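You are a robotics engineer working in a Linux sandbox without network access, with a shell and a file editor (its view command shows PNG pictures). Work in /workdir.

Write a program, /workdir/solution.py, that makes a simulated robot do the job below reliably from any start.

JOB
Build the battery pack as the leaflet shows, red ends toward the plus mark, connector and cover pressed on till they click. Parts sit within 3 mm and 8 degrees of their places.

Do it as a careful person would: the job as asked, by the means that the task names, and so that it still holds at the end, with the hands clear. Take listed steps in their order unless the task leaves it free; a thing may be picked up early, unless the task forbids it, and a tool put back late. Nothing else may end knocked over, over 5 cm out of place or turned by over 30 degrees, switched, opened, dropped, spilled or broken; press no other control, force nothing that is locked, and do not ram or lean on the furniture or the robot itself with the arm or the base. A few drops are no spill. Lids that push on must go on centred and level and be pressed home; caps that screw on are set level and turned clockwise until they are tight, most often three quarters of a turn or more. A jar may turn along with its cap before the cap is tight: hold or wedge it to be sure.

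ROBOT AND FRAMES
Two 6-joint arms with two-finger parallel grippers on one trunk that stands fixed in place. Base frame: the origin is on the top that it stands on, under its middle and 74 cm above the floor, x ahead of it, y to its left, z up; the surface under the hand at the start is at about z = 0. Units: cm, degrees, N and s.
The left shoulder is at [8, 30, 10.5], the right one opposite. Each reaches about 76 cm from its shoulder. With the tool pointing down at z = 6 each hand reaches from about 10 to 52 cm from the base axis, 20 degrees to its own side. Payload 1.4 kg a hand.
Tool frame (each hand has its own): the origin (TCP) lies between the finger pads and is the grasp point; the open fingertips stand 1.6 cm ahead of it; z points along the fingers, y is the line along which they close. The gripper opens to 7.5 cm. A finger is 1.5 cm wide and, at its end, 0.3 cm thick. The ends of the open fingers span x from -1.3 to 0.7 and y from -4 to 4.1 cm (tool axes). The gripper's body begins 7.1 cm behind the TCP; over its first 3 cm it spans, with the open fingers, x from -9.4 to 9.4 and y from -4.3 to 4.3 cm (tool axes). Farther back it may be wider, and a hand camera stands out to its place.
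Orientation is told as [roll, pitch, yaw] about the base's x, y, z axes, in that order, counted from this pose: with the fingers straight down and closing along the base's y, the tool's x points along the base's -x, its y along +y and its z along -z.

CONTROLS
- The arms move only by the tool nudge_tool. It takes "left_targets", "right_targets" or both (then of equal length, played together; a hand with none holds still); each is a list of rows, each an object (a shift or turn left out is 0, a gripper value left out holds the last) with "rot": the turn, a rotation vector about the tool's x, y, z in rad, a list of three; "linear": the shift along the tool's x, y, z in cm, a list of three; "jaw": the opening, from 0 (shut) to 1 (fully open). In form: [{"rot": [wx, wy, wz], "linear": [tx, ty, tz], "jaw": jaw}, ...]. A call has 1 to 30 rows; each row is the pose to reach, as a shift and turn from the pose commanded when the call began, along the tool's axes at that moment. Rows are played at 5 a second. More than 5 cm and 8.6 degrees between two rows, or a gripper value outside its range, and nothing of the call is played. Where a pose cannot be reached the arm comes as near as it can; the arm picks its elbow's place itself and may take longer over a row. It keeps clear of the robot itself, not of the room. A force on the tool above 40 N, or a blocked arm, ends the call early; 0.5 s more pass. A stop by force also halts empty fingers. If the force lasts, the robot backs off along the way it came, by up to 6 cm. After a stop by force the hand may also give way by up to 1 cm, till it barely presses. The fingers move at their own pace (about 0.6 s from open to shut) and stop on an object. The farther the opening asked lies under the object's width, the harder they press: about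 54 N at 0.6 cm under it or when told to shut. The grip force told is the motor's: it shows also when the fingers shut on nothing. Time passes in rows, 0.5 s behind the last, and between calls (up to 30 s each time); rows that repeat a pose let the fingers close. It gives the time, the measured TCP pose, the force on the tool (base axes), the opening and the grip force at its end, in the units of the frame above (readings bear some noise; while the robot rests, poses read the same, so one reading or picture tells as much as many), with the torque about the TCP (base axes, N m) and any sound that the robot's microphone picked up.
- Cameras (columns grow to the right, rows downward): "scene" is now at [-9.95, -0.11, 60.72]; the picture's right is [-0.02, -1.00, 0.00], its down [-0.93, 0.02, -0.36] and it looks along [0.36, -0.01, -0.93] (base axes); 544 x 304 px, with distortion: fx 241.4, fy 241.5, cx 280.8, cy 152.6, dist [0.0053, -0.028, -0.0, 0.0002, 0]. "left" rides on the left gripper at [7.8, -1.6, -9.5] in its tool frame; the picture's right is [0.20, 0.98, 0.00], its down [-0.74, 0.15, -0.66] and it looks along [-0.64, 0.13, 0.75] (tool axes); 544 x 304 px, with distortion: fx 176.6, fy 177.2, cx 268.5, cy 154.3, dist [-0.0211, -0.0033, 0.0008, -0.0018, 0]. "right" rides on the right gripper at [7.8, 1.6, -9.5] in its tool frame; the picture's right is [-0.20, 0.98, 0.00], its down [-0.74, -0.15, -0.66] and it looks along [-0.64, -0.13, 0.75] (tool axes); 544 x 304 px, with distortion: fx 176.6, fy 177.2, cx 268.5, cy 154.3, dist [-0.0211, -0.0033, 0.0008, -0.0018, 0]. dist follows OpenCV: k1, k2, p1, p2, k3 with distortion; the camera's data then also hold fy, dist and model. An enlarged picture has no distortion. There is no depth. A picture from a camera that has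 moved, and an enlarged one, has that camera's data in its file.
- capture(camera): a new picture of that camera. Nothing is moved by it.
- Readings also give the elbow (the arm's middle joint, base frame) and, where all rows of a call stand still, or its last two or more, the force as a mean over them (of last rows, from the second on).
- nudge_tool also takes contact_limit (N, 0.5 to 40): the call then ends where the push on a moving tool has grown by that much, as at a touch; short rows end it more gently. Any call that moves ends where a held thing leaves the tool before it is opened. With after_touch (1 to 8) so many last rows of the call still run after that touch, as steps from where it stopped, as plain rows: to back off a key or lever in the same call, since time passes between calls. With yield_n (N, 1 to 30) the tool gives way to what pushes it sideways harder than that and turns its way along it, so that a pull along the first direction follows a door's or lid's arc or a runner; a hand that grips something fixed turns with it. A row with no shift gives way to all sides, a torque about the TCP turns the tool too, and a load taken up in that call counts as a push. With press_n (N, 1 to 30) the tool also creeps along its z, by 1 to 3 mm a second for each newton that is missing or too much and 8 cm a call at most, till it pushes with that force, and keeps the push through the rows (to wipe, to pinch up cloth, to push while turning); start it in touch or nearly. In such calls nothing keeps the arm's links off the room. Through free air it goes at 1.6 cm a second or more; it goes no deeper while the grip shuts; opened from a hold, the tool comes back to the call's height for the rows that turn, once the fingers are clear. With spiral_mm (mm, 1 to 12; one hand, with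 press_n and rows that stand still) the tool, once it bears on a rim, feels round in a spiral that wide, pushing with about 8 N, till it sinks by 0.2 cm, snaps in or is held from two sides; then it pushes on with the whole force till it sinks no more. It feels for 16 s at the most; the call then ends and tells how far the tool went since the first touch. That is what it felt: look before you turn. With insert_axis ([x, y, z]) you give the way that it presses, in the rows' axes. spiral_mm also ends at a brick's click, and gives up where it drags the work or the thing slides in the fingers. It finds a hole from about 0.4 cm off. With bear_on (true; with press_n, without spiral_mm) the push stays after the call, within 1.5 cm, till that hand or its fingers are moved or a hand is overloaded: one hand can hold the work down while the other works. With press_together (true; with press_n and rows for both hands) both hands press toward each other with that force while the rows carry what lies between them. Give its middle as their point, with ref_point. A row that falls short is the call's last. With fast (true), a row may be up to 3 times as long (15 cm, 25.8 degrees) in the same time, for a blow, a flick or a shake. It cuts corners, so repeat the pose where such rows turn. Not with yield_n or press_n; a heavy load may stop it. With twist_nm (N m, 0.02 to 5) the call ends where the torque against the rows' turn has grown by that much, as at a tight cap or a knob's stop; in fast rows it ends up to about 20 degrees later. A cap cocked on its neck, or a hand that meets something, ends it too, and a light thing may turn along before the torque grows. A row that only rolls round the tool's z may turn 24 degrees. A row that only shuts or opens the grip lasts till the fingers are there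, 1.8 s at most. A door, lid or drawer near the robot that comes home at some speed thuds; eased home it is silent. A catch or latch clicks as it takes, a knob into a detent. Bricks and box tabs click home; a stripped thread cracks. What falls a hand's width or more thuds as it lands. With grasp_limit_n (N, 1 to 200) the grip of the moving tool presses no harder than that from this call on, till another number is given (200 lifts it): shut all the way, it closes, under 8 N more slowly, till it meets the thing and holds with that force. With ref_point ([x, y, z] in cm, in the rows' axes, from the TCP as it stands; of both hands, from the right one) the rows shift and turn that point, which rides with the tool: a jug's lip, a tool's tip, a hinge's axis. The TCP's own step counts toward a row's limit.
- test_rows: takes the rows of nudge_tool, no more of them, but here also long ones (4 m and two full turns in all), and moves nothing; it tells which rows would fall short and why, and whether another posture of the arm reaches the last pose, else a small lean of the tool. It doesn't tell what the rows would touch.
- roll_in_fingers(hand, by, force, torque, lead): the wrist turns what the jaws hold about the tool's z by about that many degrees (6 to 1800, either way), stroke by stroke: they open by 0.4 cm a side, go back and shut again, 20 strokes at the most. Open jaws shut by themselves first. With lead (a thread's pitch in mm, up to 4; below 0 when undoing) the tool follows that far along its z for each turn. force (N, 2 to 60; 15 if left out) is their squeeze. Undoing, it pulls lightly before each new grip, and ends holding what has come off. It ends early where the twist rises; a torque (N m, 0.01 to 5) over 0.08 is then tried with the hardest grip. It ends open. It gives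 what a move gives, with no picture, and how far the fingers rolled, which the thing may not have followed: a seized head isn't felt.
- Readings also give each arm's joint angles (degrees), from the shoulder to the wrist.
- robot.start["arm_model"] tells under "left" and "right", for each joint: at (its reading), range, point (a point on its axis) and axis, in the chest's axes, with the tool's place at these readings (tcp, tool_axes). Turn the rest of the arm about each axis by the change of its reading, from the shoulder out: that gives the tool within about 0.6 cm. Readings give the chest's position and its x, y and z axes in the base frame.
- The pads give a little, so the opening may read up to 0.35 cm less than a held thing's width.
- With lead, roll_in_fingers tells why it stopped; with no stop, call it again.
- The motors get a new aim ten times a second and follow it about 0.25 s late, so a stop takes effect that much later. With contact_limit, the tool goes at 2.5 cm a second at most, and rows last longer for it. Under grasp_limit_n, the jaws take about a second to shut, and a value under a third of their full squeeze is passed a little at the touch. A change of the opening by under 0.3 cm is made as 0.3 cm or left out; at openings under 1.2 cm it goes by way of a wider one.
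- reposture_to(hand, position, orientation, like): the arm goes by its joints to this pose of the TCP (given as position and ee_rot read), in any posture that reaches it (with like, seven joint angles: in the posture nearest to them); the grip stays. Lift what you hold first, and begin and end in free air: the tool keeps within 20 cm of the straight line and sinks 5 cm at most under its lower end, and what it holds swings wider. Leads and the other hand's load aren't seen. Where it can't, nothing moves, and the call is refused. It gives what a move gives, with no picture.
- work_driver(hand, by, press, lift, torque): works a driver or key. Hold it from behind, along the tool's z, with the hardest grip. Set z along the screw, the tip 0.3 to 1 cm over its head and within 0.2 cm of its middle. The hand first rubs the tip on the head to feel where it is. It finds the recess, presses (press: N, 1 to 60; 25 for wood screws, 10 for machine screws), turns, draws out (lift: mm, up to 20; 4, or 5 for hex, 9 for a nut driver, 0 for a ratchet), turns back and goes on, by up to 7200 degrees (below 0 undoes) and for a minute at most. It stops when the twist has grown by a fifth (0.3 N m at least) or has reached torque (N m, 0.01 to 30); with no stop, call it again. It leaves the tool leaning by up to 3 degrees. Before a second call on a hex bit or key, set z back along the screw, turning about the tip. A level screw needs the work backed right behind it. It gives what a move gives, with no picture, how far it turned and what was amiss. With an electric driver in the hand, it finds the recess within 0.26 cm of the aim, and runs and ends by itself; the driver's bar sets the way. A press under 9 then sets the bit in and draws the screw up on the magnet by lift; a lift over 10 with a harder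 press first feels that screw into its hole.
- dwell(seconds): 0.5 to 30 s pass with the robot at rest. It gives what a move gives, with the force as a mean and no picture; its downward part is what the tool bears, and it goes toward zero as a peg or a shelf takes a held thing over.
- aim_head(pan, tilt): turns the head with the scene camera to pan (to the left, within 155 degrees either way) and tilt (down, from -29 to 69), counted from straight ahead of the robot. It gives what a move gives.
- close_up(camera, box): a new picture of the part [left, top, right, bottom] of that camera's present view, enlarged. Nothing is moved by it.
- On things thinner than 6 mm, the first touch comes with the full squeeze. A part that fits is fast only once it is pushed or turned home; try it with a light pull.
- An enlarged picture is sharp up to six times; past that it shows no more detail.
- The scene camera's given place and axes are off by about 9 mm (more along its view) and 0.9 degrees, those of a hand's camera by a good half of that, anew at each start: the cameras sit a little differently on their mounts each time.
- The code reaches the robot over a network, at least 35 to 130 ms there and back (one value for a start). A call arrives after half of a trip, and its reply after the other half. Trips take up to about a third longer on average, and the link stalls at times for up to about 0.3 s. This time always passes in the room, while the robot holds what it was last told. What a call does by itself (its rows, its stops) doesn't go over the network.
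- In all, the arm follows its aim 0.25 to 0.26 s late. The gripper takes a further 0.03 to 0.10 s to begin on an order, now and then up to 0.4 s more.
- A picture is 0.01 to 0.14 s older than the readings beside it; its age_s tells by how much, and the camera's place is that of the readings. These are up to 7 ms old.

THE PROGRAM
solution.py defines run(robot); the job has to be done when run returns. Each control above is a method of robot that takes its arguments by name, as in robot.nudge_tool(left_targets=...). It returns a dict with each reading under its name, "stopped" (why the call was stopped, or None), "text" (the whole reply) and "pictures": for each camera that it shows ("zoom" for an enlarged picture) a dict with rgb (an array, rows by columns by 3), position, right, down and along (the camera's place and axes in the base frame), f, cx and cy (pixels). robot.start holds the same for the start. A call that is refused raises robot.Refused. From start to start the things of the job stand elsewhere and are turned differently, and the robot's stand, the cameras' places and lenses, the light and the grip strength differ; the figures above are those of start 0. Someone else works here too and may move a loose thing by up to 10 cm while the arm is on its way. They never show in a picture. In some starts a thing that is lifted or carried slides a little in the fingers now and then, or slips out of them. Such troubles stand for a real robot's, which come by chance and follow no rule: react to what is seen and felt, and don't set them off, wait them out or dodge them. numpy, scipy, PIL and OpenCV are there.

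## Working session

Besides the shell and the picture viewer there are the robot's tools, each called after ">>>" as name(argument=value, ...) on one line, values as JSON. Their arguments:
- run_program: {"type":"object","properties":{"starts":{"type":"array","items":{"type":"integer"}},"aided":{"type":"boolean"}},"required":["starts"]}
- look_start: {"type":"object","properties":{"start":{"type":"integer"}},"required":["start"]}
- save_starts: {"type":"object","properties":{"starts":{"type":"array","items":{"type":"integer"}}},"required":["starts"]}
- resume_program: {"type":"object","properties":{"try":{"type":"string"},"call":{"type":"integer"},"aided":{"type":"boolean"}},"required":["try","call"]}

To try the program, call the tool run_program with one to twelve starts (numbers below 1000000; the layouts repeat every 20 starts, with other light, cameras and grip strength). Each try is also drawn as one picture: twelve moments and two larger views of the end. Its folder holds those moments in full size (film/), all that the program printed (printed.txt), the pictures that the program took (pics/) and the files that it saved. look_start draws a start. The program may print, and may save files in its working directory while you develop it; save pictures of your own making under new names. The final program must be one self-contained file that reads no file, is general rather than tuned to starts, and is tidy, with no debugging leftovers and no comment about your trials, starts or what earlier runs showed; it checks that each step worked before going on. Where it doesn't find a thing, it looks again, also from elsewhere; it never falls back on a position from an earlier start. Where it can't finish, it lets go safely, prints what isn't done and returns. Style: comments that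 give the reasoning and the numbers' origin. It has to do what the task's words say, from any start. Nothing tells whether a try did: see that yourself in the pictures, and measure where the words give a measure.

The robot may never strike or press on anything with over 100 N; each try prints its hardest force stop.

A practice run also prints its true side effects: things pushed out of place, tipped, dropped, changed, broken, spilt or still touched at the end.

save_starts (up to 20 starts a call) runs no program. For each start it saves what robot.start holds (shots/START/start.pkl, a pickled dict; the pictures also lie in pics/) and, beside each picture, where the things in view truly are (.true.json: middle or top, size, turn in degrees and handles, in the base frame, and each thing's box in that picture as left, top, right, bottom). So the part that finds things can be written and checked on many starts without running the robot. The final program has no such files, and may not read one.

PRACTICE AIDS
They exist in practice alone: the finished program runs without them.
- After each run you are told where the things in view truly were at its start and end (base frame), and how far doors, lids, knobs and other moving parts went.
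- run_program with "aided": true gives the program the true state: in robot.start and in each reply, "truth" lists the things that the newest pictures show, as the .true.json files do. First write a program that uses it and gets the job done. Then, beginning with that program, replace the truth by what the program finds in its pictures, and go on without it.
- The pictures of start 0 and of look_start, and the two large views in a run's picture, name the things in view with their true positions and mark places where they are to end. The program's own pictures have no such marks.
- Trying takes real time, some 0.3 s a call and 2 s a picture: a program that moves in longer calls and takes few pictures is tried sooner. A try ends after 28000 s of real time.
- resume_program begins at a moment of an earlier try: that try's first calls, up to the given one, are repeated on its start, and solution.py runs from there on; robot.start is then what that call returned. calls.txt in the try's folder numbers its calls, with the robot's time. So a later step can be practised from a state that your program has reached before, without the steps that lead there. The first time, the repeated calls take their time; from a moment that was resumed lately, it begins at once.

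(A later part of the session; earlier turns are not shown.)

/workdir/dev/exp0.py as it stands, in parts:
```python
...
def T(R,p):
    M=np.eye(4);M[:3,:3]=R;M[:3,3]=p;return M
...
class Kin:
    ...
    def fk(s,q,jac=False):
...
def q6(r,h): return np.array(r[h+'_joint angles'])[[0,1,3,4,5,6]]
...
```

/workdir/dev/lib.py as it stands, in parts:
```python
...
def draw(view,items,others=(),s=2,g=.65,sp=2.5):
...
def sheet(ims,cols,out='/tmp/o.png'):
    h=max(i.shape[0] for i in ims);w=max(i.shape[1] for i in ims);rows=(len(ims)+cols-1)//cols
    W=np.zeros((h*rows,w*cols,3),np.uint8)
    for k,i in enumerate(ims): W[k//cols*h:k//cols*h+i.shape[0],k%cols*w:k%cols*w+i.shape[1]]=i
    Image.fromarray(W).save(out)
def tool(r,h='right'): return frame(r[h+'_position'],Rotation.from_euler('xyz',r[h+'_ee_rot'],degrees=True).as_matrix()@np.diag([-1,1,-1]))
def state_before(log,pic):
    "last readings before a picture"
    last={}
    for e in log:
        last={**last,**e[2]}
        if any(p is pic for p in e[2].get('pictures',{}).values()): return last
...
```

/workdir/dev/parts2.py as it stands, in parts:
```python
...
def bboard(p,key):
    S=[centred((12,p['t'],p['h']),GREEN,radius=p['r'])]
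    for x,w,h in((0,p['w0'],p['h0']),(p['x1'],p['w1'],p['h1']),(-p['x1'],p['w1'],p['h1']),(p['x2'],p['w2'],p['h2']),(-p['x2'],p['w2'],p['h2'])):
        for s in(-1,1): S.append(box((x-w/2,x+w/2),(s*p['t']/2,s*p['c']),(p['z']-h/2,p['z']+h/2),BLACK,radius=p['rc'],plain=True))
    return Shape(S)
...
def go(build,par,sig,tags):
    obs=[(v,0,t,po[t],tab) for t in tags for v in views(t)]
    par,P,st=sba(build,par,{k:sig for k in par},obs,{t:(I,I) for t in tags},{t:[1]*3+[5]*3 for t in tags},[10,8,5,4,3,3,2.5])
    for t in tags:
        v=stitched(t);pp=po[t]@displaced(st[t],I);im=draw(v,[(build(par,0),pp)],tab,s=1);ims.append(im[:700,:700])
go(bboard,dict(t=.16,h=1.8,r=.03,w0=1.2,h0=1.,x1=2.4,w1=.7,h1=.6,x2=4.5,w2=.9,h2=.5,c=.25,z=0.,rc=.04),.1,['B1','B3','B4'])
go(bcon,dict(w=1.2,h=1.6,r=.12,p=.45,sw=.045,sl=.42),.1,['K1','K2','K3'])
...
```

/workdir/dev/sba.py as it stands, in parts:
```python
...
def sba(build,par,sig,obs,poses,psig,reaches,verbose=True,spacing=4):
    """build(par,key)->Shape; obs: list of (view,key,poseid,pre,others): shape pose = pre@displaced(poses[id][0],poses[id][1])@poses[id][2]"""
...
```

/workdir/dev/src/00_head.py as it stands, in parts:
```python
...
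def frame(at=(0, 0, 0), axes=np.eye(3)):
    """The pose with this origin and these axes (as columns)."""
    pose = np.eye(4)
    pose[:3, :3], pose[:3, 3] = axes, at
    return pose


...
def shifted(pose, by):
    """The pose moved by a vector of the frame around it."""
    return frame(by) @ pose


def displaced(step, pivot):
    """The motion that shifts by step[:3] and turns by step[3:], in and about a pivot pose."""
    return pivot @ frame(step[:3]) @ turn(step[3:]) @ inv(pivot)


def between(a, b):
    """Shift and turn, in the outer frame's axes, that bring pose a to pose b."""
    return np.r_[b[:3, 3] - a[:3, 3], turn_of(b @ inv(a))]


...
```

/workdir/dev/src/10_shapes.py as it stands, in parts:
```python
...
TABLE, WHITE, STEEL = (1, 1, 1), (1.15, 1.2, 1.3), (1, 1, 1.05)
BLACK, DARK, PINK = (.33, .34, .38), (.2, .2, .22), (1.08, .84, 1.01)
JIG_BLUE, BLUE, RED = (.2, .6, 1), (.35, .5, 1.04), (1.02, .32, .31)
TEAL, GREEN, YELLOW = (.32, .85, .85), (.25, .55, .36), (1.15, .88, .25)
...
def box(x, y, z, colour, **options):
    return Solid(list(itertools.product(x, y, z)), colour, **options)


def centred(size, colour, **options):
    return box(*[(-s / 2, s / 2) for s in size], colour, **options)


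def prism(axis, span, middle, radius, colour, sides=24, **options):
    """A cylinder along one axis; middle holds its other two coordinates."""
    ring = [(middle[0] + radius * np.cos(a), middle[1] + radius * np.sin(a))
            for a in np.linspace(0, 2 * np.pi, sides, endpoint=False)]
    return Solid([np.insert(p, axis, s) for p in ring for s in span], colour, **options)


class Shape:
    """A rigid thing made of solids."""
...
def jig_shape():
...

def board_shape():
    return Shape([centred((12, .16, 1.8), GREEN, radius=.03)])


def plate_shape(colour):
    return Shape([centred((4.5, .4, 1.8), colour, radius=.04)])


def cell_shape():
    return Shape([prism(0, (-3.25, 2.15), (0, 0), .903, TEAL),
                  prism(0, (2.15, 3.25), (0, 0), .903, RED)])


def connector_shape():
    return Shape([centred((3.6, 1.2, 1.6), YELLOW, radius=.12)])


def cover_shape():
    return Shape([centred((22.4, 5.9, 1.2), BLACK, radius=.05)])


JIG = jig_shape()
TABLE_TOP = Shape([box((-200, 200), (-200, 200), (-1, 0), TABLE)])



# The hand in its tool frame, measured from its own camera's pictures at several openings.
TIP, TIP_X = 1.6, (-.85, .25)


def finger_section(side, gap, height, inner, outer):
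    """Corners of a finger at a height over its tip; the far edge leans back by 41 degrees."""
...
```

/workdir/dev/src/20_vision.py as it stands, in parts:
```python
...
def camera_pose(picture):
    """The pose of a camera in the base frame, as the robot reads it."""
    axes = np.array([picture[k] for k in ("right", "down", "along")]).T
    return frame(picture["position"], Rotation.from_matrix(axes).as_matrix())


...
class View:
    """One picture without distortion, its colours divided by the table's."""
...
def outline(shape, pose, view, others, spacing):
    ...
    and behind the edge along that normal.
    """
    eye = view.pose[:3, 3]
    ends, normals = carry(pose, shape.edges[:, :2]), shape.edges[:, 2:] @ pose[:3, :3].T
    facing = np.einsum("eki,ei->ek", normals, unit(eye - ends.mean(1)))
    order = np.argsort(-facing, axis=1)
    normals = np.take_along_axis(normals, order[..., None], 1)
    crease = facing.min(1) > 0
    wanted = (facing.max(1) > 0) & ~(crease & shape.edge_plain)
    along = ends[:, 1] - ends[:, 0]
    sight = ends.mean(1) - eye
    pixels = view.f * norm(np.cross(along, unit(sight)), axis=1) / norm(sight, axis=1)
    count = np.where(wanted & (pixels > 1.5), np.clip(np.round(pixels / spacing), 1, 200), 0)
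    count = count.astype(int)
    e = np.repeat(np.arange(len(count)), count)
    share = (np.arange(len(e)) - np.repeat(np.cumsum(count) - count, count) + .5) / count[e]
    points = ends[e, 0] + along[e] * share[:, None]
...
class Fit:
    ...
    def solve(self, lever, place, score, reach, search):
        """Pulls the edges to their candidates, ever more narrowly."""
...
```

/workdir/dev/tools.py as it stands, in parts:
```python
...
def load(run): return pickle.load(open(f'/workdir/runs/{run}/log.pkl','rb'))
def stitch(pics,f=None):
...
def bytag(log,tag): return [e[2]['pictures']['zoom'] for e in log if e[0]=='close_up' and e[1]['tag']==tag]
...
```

View /tmp/o.png

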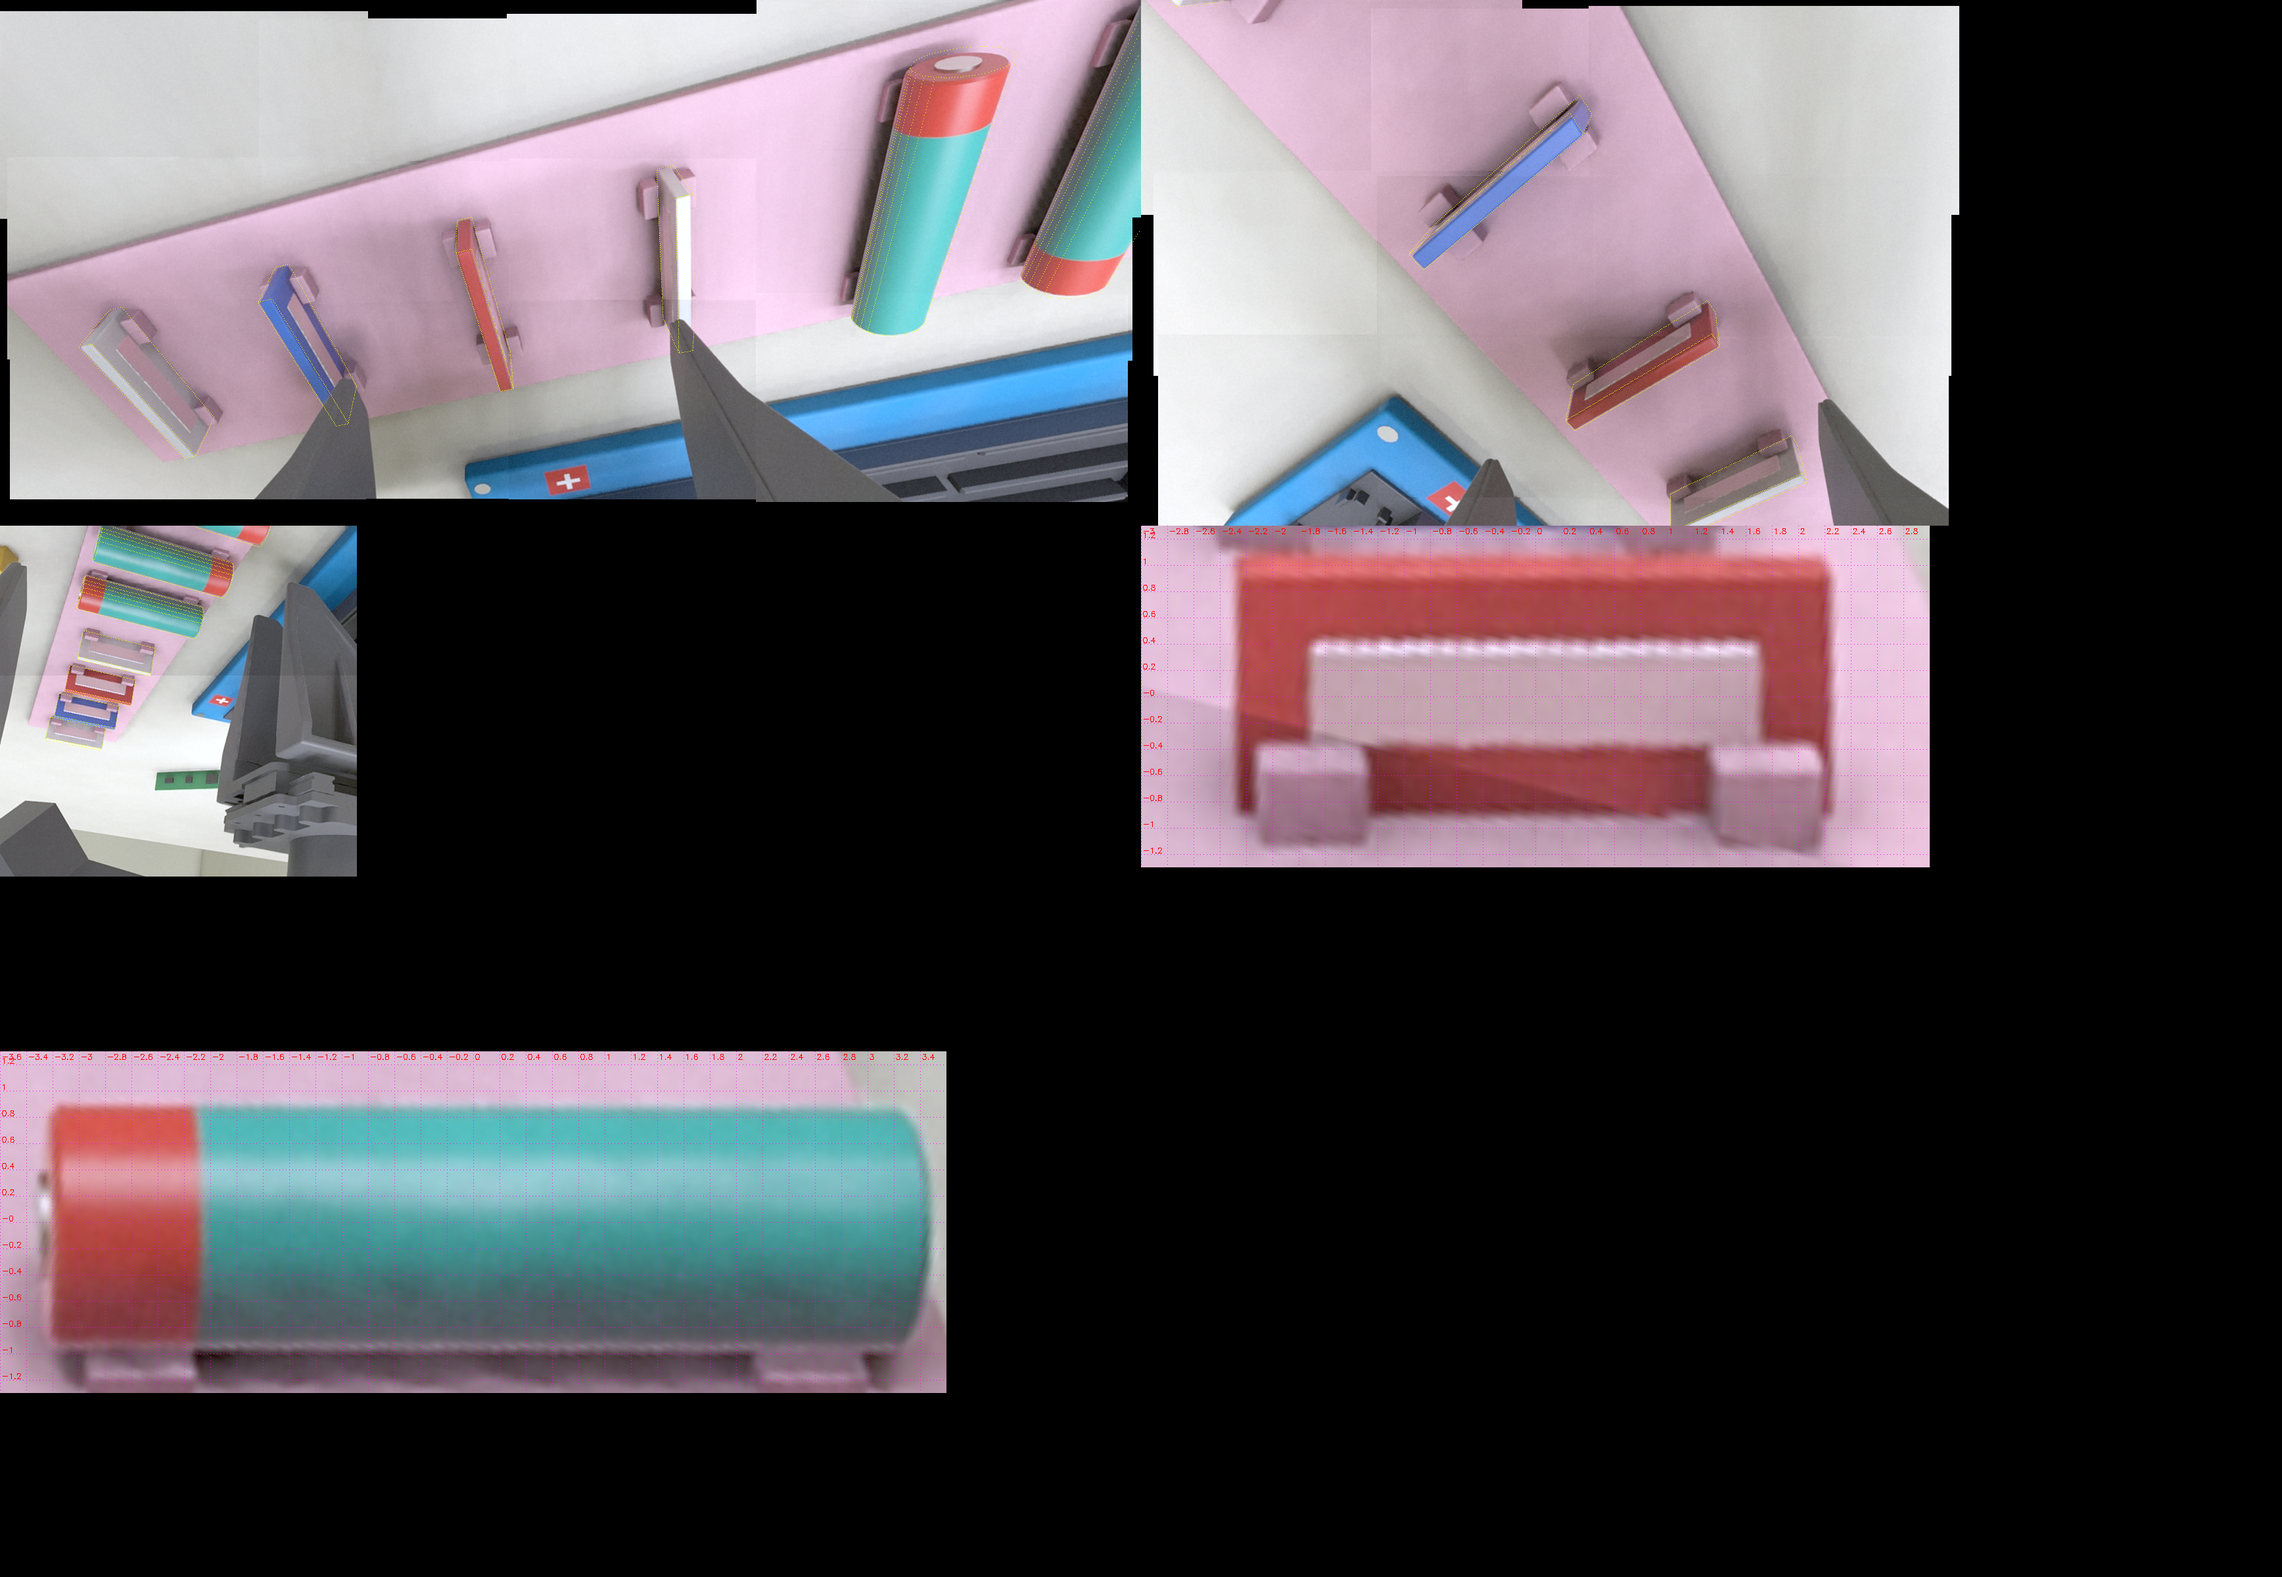

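```bash
cd /workdir/dev; python3 - <<'EOF'
p='/workdir/dev/src/20_vision.py';s=open(p).read()
s=s.replace('''    wanted = (facing.max(1) > 0) & ~(crease & shape.edge_plain)''','''    smooth = shape.edge_plain | (np.sum(normals[:, 0] * normals[:, 1], 1) > .9)
    wanted = (facing.max(1) > 0) & ~(crease & smooth)''')
open(p,'w').write(s)
EOF
cat > parts4.py <<'EOF'
from sba import *
import tools
L=load('006');L9=load('009');W=np.array([185,171,138.]);I=np.eye(4);tab=[(TABLE_TOP,I)]
po=pickle.load(open('parts3.pkl','rb'))
mat=[(Shape([box((21.5,30.3),(-35,15.5),(0,.5),PINK,plain=True)]),I)]
def stitched(LL,t,k=1):
    P=bytag(LL,t);q=tools.stitch(P,f=np.median([p['f'] for p in P])*k);return View(q,W,inv(po[t])@camera_pose(q))
def build(p,key):
    S=[]
    for y,c in((-16.5,WHITE),(-21.7,RED),(-26.9,BLUE),(-32.1,WHITE)):
        S.append(box((25.9-p['pl'],25.9+p['pl']),(y-p['pt'],y+p['pt']),(.5,.5+p['ph']),c,radius=.04))
        S.append(box((25.9-p['sl'],25.9+p['sl']),(y-p['st'],y+p['st']),(1.4-p['sh'],1.4+p['sh']),STEEL,plain=True))
    for k,s in enumerate((-1,1,1,-1)):
        y=-10.5+4.6*k;m=(y,p['cz'])
        S+=[prism(0,(25.9+s*p['x0'],25.9+s*p['x1']),m,p['r'],TEAL,radius=.0),prism(0,(25.9+s*p['x1'],25.9+s*p['x2']),m,p['r'],RED),
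            prism(0,(25.9+s*p['x2'],25.9+s*p['x3']),m,p['rb'],STEEL,plain=True),prism(0,(25.9+s*p['x0'],25.9+s*(p['x0']-.005)),m,p['rd'],STEEL,is_print=True)]
    return Shape(S)
par=dict(pl=2.25,pt=.2,ph=1.8,sl=1.7,st=.22,sh=.4,cz=1.45,x0=-3.25,x1=2.1,x2=3.15,x3=3.25,r=.9,rb=.4,rd=.65)
tags=[(L,'P1'),(L,'P2'),(L9,'Y0')]
obs=[(View(p,W,inv(po[t])@camera_pose(p)),0,t,I,tab+mat) for LL,t in tags for p in bytag(LL,t)]
piv=frame([25.9,-16,1])
par,P,st=sba(build,par,{k:.1 for k in par},obs,{t:(piv,I) for _,t in tags},{t:[1]*3+[5]*3 for _,t in tags},[8,5,4,3,3])
ims=[draw(stitched(LL,t),[(build(par,0),displaced(st[t],piv))],tab+mat,s=2) for LL,t in tags]
sheet([ims[0][100:1200,1800:3400],ims[1][200:1300,800:2000],ims[0][500:1500,200:1700],ims[2]],2)
EOF
time python3 parts4.py | grep -v "^[0-9.]* [0-9]* med"
```

```text
Traceback (most recent call last):
  File "/workdir/dev/parts4.py", line 22, in <module>
    par,P,st=sba(build,par,{k:.1 for k in par},obs,{t:(piv,I) for _,t in tags},{t:[1]*3+[5]*3 for _,t in tags},[8,5,4,3,3])
             ~~~^^^^^^^^^^^^^^^^^^^^^^^^^^^^^^^^^^^^^^^^^^^^^^^^^^^^^^^^^^^^^^^^^^^^^^^^^^^^^^^^^^^^^^^^^^^^^^^^^^^^^^^^^^^
  File "/workdir/dev/sba.py", line 21, in sba
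    pts,nrm,bef,beh=outline(shp(o[1]),po,v,o[4],spacing)
                            ~~~^^^^^^
  File "/workdir/dev/sba.py", line 16, in shp
    cache[key,n]=build(q,key)
                 ~~~~~^^^^^^^
  File "/workdir/dev/parts4.py", line 15, in build
    S+=[prism(0,(25.9+s*p['x0'],25.9+s*p['x1']),m,p['r'],TEAL,radius=.0),prism(0,(25.9+s*p['x1'],25.9+s*p['x2']),m,p['r'],RED),
        ~~~~~^^^^^^^^^^^^^^^^^^^^^^^^^^^^^^^^^^^^^^^^^^^^^^^^^^^^^^^^^^^
TypeError: prism() got multiple values for argument 'radius'

real	0m1.224s
user	0m0.723s
sys	0m0.148s
```

View /tmp/o.png

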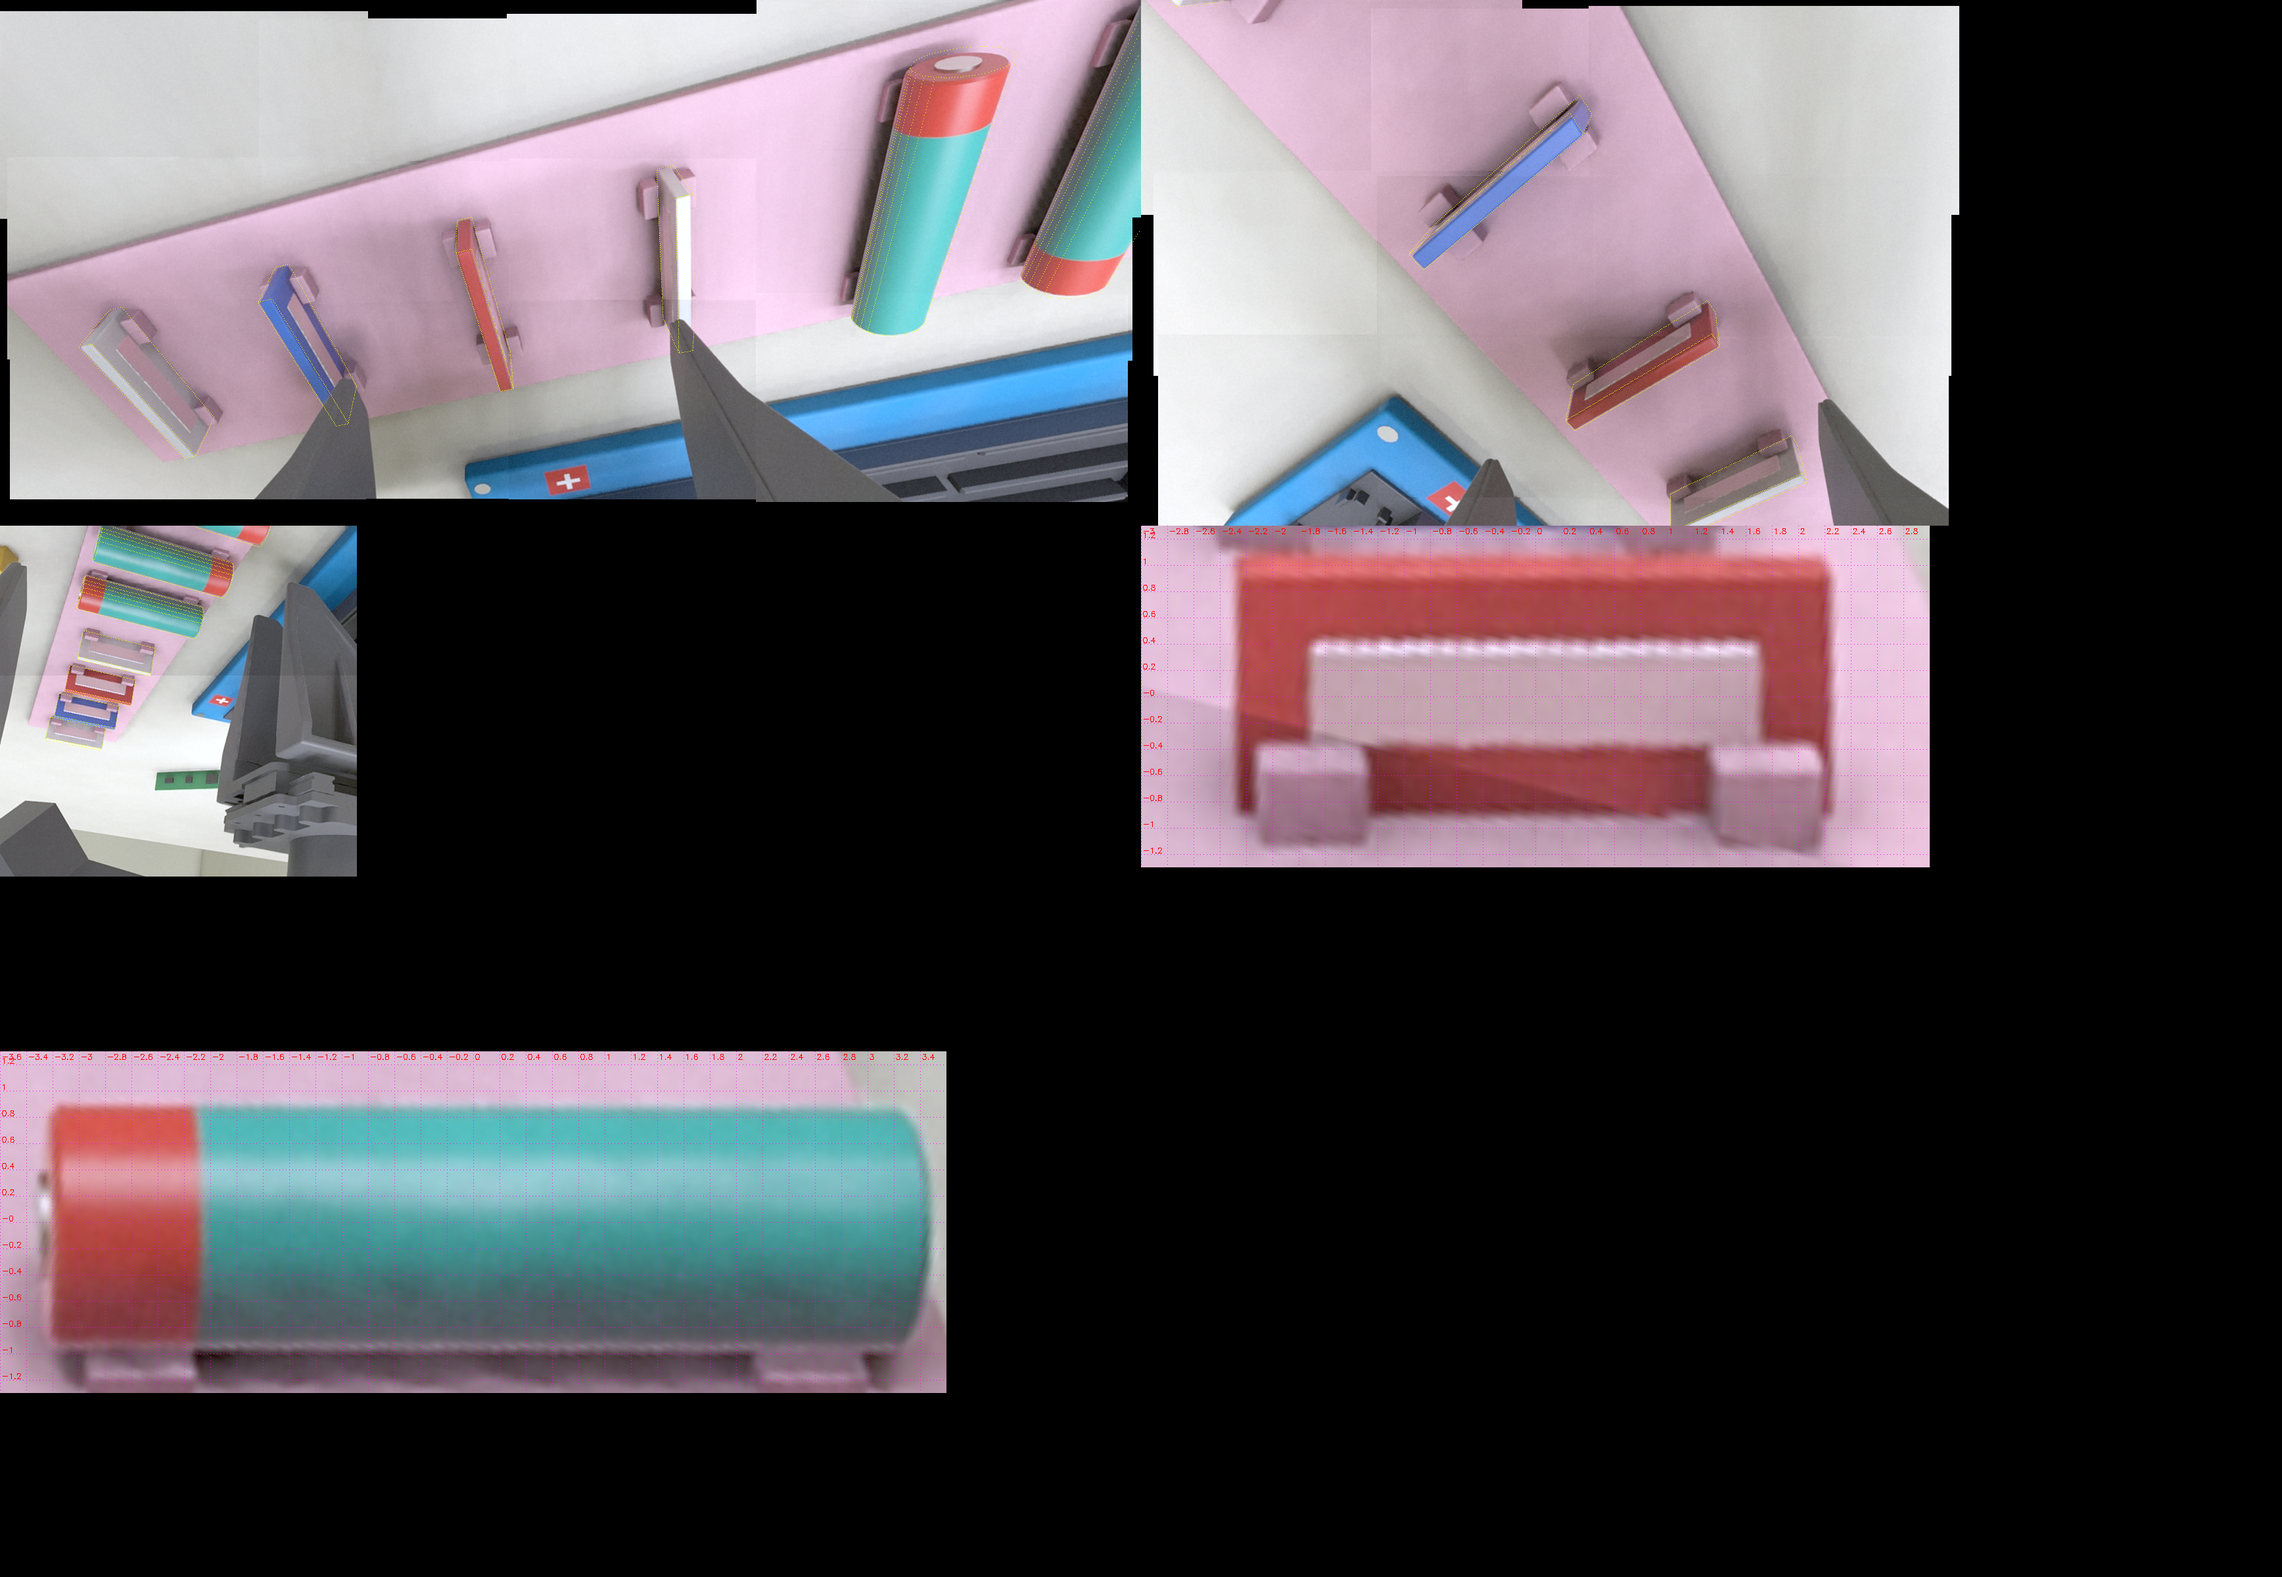

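```bash
cd /workdir/dev; sed -i "s/,TEAL,radius=.0)/,TEAL)/" parts4.py; time python3 parts4.py | grep -v "^[0-9.]* [0-9]* med"; cat >> parts2.py <<'EOF'
EOF
python3 - <<'EOF'
s=open('/workdir/dev/parts2.py').read()
s=s.replace("GREEN,radius=p['r'])]","GREEN,radius=.03,plain=True)]").replace("radius=p['rc']","radius=.04").replace("r=.03,w0","w0").replace(",rc=.04","")
s=s.replace("go(bcon","#go(bcon").replace("go(bcov","#go(bcov").replace("[10,8,5,4,3,3,2.5]","[8,5,4,3,3,2.5]").replace("['B1','B3','B4']","['B1','B4','B3']")
exec(s)
EOF
```

```text
pl=2.244(0.002) pt=0.169(0.001) ph=1.823(0.003) sl=1.685(0.012) st=0.192(0.007) sh=0.350(0.013) cz=1.458(0.006) x0=-3.202(0.006) x1=2.096(0.003) x2=3.142(0.005) x3=3.268(0.013) r=0.886(0.002) rb=0.377(0.024) rd=0.651(0.099)
P1 [ 0.035 -0.022 -0.023  0.048 -0.462  0.016]
P2 [ 0.05   0.04  -0.061  0.081 -0.15  -0.136]
Y0 [-0.057  0.386  0.177  0.267  0.13   0.137]
[(0.0, 0.0, 0.0), (0.0, 0.0, 0.0), (49.0, 0.71, 0.81), (217.0, 0.71, 0.5), (174.0, 0.76, 0.12), (312.0, 0.59, 0.18), (260.0, 0.57, 0.14), (208.0, 0.88, 0.21), (405.0, 0.69, 0.39), (328.0, 0.59, 0.17), (98.0, 0.55, 0.27), (40.0, 1.0, 0.32), (103.0, 0.24, 0.25), (189.0, 0.23, 0.04), (0.0, 0.0, 0.0), (153.0, 0.37, 0.11), (310.0, 0.39, 0.27), (148.0, 0.39, 0.56), (0.0, 0.0, 0.0), (334.0, 0.62, 0.33), (395.0, 0.61, 0.25), (86.0, 0.92, 0.11), (571.0, 0.47, 0.2), (736.0, 0.8, 0.24), (272.0, 0.86, 0.21)]
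8 2670 med 0.147
5 2526 med 0.108
4 2522 med 0.105
3 2515 med 0.096
3 2513 med 0.086
2.5 2511 med 0.086
t=0.253(0.010) h=1.748(0.039) w0=1.196(0.019) h0=0.901(0.039) x1=2.421(0.009) w1=0.720(0.016) h1=0.546(0.031) x2=4.557(0.011) w2=0.903(0.019) h2=0.419(0.027) c=0.236(0.002) z=-0.088(0.010)
B1 [-0.023  0.039 -0.096  2.686 -0.372 -0.155]
B4 [ 0.025  0.047 -0.143  2.349  0.56   0.223]
B3 [ -0.033  -0.052   0.146 -10.859  -1.666   0.119]
[(137.0, 0.93, 0.07), (114.0, 0.96, 0.07), (296.0, 0.94, 0.06), (298.0, 0.93, 0.05), (128.0, 0.91, 0.09), (186.0, 0.9, 0.07), (32.0, 0.88, 0.28), (96.0, 0.91, 0.08), (264.0, 0.94, 0.07), (210.0, 0.94, 0.05), (107.0, 0.94, 0.07), (17.0, 1.0, 0.05), (51.0, 0.75, 0.12), (121.0, 0.77, 0.26), (160.0, 0.89, 0.2), (198.0, 0.88, 0.17), (178.0, 0.87, 0.25), (177.0, 0.88, 0.16)]
real	0m20.426s
user	0m24.414s
sys	0m0.669s
```

```bash
cd /workdir/dev; python3 - <<'EOF'
p='/workdir/dev/src/10_shapes.py';s=open(p).read()
a=s.index("def board_shape");b=s.index("JIG = jig_shape()")
s=s[:a]+'''def board_shape():
    chips = [box((x - w / 2, x + w / 2), (-.25, .25), (-h / 2, h / 2), BLACK, radius=.04, plain=True)
             for x, w, h in ((0, 1.2, 1), (2.4, .7, .6), (-2.4, .7, .6), (4.5, .9, .5), (-4.5, .9, .5))]
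    return Shape([centred((12, .18, 1.8), GREEN, radius=.03), *chips])


def plate_shape(colour):
    return Shape([centred((4.5, .34, 1.8), colour, radius=.04),
                  centred((3.4, .39, .7), STEEL, plain=True)])


def cell_shape():
    return Shape([prism(0, (-3.2, 2.1), (0, 0), .886, TEAL),
                  prism(0, (2.1, 3.145), (0, 0), .886, RED),
                  prism(0, (3.145, 3.25), (0, 0), .38, STEEL, plain=True),
                  prism(0, (-3.22, -3.2), (0, 0), .65, STEEL, plain=True)])


def connector_shape():
    slots = [box((x - .046, x + .046), (-.44, .44), (.8, .805), DARK, is_print=True)
             for x in .45 * np.arange(-3, 4)]
    return Shape([centred((3.6, 1.2, 1.6), YELLOW, radius=.1, plain=True), *slots])


def cover_shape():
    return Shape([centred((22.4, 5.89, 1.2), BLACK, radius=.04, plain=True),
                  box((-8, 4.03), (-2.005, 2.005), (.6, .605), WHITE, is_print=True),
                  box((8.02, 10.03), (-2.51, 2.51), (.6, .605), RED, is_print=True)])


'''+s[b:]
open(p,'w').write(s)
EOF
cat > kin1.py <<'EOF'
from lib import *
exec(open('exp0.py').read())
L=load('005');L2=load('006');Cs,P=pickle.load(open('ba1.pkl','rb'))
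K=Kin(L[0][2],'right')
rows=[];ys=[];tags='abcdefghiko'
def skew(v): return np.cross(np.eye(3),v)
for t in tags:
    LL=L if t<'k' else L2
    pic=bytag(LL,t,'capture')[0];s=state_before(LL,pic);q=q6(s,'right');R=tool(s);C=camera_pose(pic)
    if t=='a': M=inv(R)@C
    H=shifted(Cs[t],[38.6,-10,0])@inv(M);y=between(C@inv(M),H)
    A,J=K.fk(q,True);J=J.copy();J[:3]*=np.pi/180
    print(t,q,y.round(2),'fk-read',between(R,A).round(2),'cam-tool',between(M,inv(R)@C).round(2))
    B=np.zeros((6,6));B[:3,:3]=R[:3,:3];B[3:,3:]=R[:3,:3]
    rows.append(np.c_[np.eye(6)[:,:2],J,B]);ys.append(y)
A=np.vstack(rows);y=np.concatenate(ys);w=np.tile([1/.05]*3+[1/.15]*3,len(tags))
pr=1/np.array([1,1,1,1,1,3,3,3,.5,.5,.5,2,2,2])
x=np.linalg.solve((A*w[:,None]).T@(A*w[:,None])+np.diag(pr**2),(A*w[:,None]).T@(y*w));print(x);print((y-A@x).reshape(-1,6).round(2))
EOF
python3 kin1.py
```

```text
a [28.6 32.4 70.5 77.1 89.8 28.5] [ 0.4   0.44 -0.25  2.03 -2.65 -2.14] fk-read [-0.04  0.02  0.   -0.03  0.1  -0.  ] cam-tool [ 0.  0.  0. -0.  0.  0.]
b [18.1 32.4 72.5 70.5 91.3 18.2] [ 0.41  0.38 -0.04  1.69 -2.94 -1.79] fk-read [-0.01  0.01 -0.02  0.    0.03 -0.06] cam-tool [ 0.02 -0.02  0.05 -0.08 -0.02 -0.01]
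c [36.4 40.4 58.7 72.6 95.5 35.8] [ 0.22  0.55 -0.03  2.57 -2.14 -1.91] fk-read [-0.    0.03  0.03  0.03 -0.04  0.07] cam-tool [ 0.02 -0.03  0.01 -0.07  0.06 -0.02]
d [ 36.9  10.  106.1  48.  101.6  35.5] [ 0.16  0.59  0.25  2.92 -2.23 -1.71] fk-read [-0.05  0.02 -0.04 -0.    0.11 -0.04] cam-tool [ 0.02  0.01  0.02 -0.11  0.05  0.03]
e [ 34.6  23.9  88.1  68.   90.  -55.1] [ 0.05  0.99 -0.2   2.81 -2.34 -1.99] fk-read [-0.   -0.01 -0.   -0.   -0.   -0.  ] cam-tool [ 0.09  0.09  0.05 -0.05 -0.1  -0.07]
f [ 44.3  41.9  59.7  78.5  90.  -45.6] [-0.05  0.98 -0.36  3.09 -1.88 -2.08] fk-read [ 0.   -0.02 -0.02 -0.07 -0.03 -0.  ] cam-tool [ 0.08  0.12  0.04 -0.04 -0.1  -0.04]
g [ 27.4  15.8  99.4  65.2  90.1 -62.4] [ 0.15  0.94 -0.14  2.56 -2.62 -1.86] fk-read [-0.01 -0.02 -0.   -0.08  0.01  0.  ] cam-tool [ 0.11  0.12  0.02 -0.08 -0.06 -0.07]
h [ 39.7   6.7 110.5  63.   90.1 -99.8] [-0.22  0.98 -0.04  3.16 -1.89 -2.09] fk-read [ 0.   -0.   -0.01  0.01  0.04 -0.  ] cam-tool [ 0.03  0.17  0.03  0.   -0.14 -0.06]
i [ -9.9  14.5  89.3  76.1  90.1 -10.3] [ 0.98  0.52 -0.53  2.02 -0.5   0.06] fk-read [-0.01  0.02  0.03 -0.02  0.02 -0.  ] cam-tool [-6.75 40.28  5.26  8.27 -6.64 56.38]
k [ 23.7  30.1  78.6  71.1  89.9 -66.1] [ 0.23  0.73 -0.19  2.41 -2.8  -2.14] fk-read [ 0.01  0.02 -0.    0.07 -0.04 -0.  ] cam-tool [ 0.1   0.11  0.05 -0.05 -0.13 -0.02]
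o [  28.1   14.6  103.2   62.3   90.  -101.9] [-0.06  0.94 -0.02  2.74 -2.42 -1.85] fk-read [ 0.02  0.05  0.05  0.08 -0.06 -0.  ] cam-tool [ 0.05  0.16  0.04 -0.03 -0.15 -0.06]
[-0.392 -0.23   0.327 -0.807  1.233 -3.248 -1.165  1.189 -0.266 -0.174  0.007  0.392 -0.095  0.953]
[[ 0.04 -0.14 -0.1   0.05 -0.65 -0.32]
 [-0.12 -0.12  0.02 -0.08 -0.53 -0.04]
 [-0.04 -0.17 -0.14 -0.02 -0.48 -0.23]
 [-0.02 -0.01  0.15 -0.02 -0.55 -0.21]
 [-0.02  0.03  0.04  0.16 -0.28 -0.17]
 [-0.01 -0.11 -0.19  0.19 -0.28 -0.26]
 [-0.02  0.07  0.14  0.14 -0.25 -0.04]
 [ 0.03  0.08  0.16  0.1  -0.28 -0.28]
 [ 0.2   0.47 -0.2   1.74  2.59  1.87]
 [-0.03 -0.16 -0.02  0.11 -0.3  -0.33]
 [-0.01  0.07  0.12  0.07 -0.23 -0.03]]
```

```bash
cd /workdir/dev; sed -i "s/tags='abcdefghiko'/tags='abcdefghko'/; s/y=between(C@inv(M),H)/y=between(R,H)/" kin1.py; python3 kin1.py | tail -12; python3 - <<'EOF'
import pickle,numpy as np
for k in (0,3,7,12,18):
    s=pickle.load(open(f'/workdir/shots/{k}/start.pkl','rb'));p=s['pictures']['scene']
    print(k,s['head pan, tilt'],p['position'],p['f'],p['cx'],p['cy'],p['dist'],s['pictures']['right']['f'],s['pictures']['right']['cx'],s['chest position'],s['right_position'],list(s['pictures']))
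print(s.keys())
EOF
```

```text
o [  28.1   14.6  103.2   62.3   90.  -101.9] [-0.17  0.82 -0.04  2.84 -2.3  -1.78] fk-read [ 0.02  0.05  0.05  0.08 -0.06 -0.  ] cam-tool [ 0.05  0.16  0.04 -0.03 -0.15 -0.06]
[-1.069 -0.307 -0.185  0.163  0.032 -3.266 -1.039  1.112 -0.283 -0.115 -0.068  0.34  -0.323  0.666]
[[ 0.08 -0.03 -0.02 -0.01 -0.14 -0.17]
 [-0.05  0.12  0.04  0.02 -0.04  0.13]
 [-0.01 -0.09 -0.06  0.01  0.08 -0.03]
 [-0.   -0.02 -0.    0.11 -0.   -0.02]
 [-0.01  0.03  0.01 -0.01 -0.01  0.05]
 [ 0.02 -0.1  -0.09 -0.01 -0.03 -0.08]
 [-0.04  0.08  0.08 -0.03  0.06  0.18]
 [ 0.04 -0.06  0.01  0.02 -0.11 -0.07]
 [-0.   -0.02 -0.    0.02 -0.02 -0.15]
 [-0.02  0.1   0.03  0.02 -0.02  0.18]]
0 [-1.0, 68.8] [-9.95 -0.11 60.72] 241.4 280.8 152.6 [ 0.0053 -0.028  -0.      0.0002  0.    ] 176.6 268.5 [-0.01, -0.0, 10.51] [39.74, -29.64, 11.84] ['scene', 'right', 'left']
3 [-10.2, 59.1] [-8.69 -1.31 61.86] 242.6 280.8 152.6 [ 0.0053 -0.028  -0.      0.0002  0.    ] 176.6 268.5 [-0.01, -0.0, 10.52] [39.74, -29.67, 11.86] ['scene', 'right', 'left']
7 [1.0, 53.4] [-7.86  0.14 62.64] 255.8 280.8 152.6 [ 0.0053 -0.028  -0.      0.0002  0.    ] 176.6 268.5 [0.0, 0.01, 10.5] [39.74, -29.65, 12.48] ['scene', 'right', 'left']
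12 [2.3, 57.8] [-8.42  0.31 62.03] 274.3 280.8 152.6 [ 0.0053 -0.028  -0.      0.0002  0.    ] 176.6 268.5 [-0.0, 0.01, 10.49] [39.74, -29.66, 11.72] ['scene', 'right', 'left']
18 [-1.5, 58.3] [-8.48 -0.2  61.97] 266.9 280.8 152.6 [ 0.0053 -0.028  -0.      0.0002  0.    ] 176.6 268.5 [-0.01, -0.01, 10.49] [39.77, -29.67, 11.81] ['scene', 'right', 'left']
dict_keys(['stopped', 'text', 'clock', 'left_position', 'left_ee_rot', 'left_wrist_force', 'left_wrist_torque', 'left_finger_gap', 'left_grasp_force', 'left_joint angles', 'left_elbow', 'right_position', 'right_ee_rot', 'right_wrist_force', 'right_wrist_torque', 'right_finger_gap', 'right_grasp_force', 'right_joint angles', 'right_elbow', 'chest position', 'chest axes', 'head pan, tilt', 'pictures', 'arm_model'])
```

```bash
cd /workdir; ls runs/009_start7/pics | head -8; head -8 runs/009_start7/calls.txt; du -sh runs/009_start7/pics; python3 - <<'EOF'
import pickle,numpy as np,glob
from PIL import Image
L=pickle.load(open('runs/009_start7/log.pkl','rb'))
for i,e in enumerate(L[:10]): print(i,e[0],list(e[2].get('pictures',{})),'%.2f'%e[3])
p=L[7][2]['pictures']['zoom'];f=sorted(glob.glob('runs/009_start7/pics/*zoom*.png'))[0];print(f,np.abs(np.array(Image.open(f))[...,:3].astype(int)-p['rgb']).max())
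import json
print(json.load(open('shots/7/pics/000_scene.true.json'))[:2] if isinstance(json.load(open('shots/7/pics/000_scene.true.json')),list) else open('shots/7/pics/000_scene.true.json').read()[:700])
print(L[7][2].keys())
EOF
```

```text
000_left.json
000_left.png
000_right.json
000_right.png
000_scene.json
000_scene.png
005_left.json
005_left.png
1 1.2 s nudge_tool
2 2.3 s nudge_tool
3 5.5 s nudge_tool
4 5.5 s capture
5 8.9 s nudge_tool
6 8.9 s capture
7 9.0 s close_up
8 9.0 s close_up
13M	runs/009_start7/pics
0 start ['scene', 'right', 'left'] 0.00
1 nudge_tool [] 0.75
2 nudge_tool [] 0.53
3 nudge_tool [] 1.81
4 capture ['left'] 0.70
5 nudge_tool [] 1.93
6 capture ['left'] 0.51
7 close_up ['zoom'] 0.41
8 close_up ['zoom'] 0.34
9 nudge_tool [] 1.04
runs/009_start7/pics/008_zoom.png 0
{"time_s": 0.0, "things": [{"name": "battery cell", "centre": [25.9, 12.5, 1.5], "size": [1.8, 1.8, 6.5], "yaw": 90.0, "tilt": 90, "foot_top_z": [0.5, 2.4], "box": [235, 174, 244, 198]}, {"name": "battery cell", "centre": [25.9, 7.9, 1.5], "size": [1.8, 1.8, 6.5], "yaw": 90.0, "tilt": 90, "foot_top_z": [0.5, 2.4], "box": [252, 174, 260, 198]}, {"name": "battery cell", "centre": [25.9, 3.3, 1.5], "size": [1.8, 1.8, 6.5], "yaw": 90.0, "tilt": 90, "foot_top_z": [0.5, 2.4], "box": [269, 174, 276, 198]}, {"name": "battery cell", "centre": [25.9, -1.3, 1.5], "size": [1.8, 1.8, 6.5], "yaw": 90.0, "tilt": 90, "foot_top_z": [0.5, 2.4], "box": [286, 174, 293, 198]}, {"name": "battery cell", "centre": 
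dict_keys(['stopped', 'text', '5.71 times; it has an f, cx and cy of its own', 'truth', 'pictures'])
```

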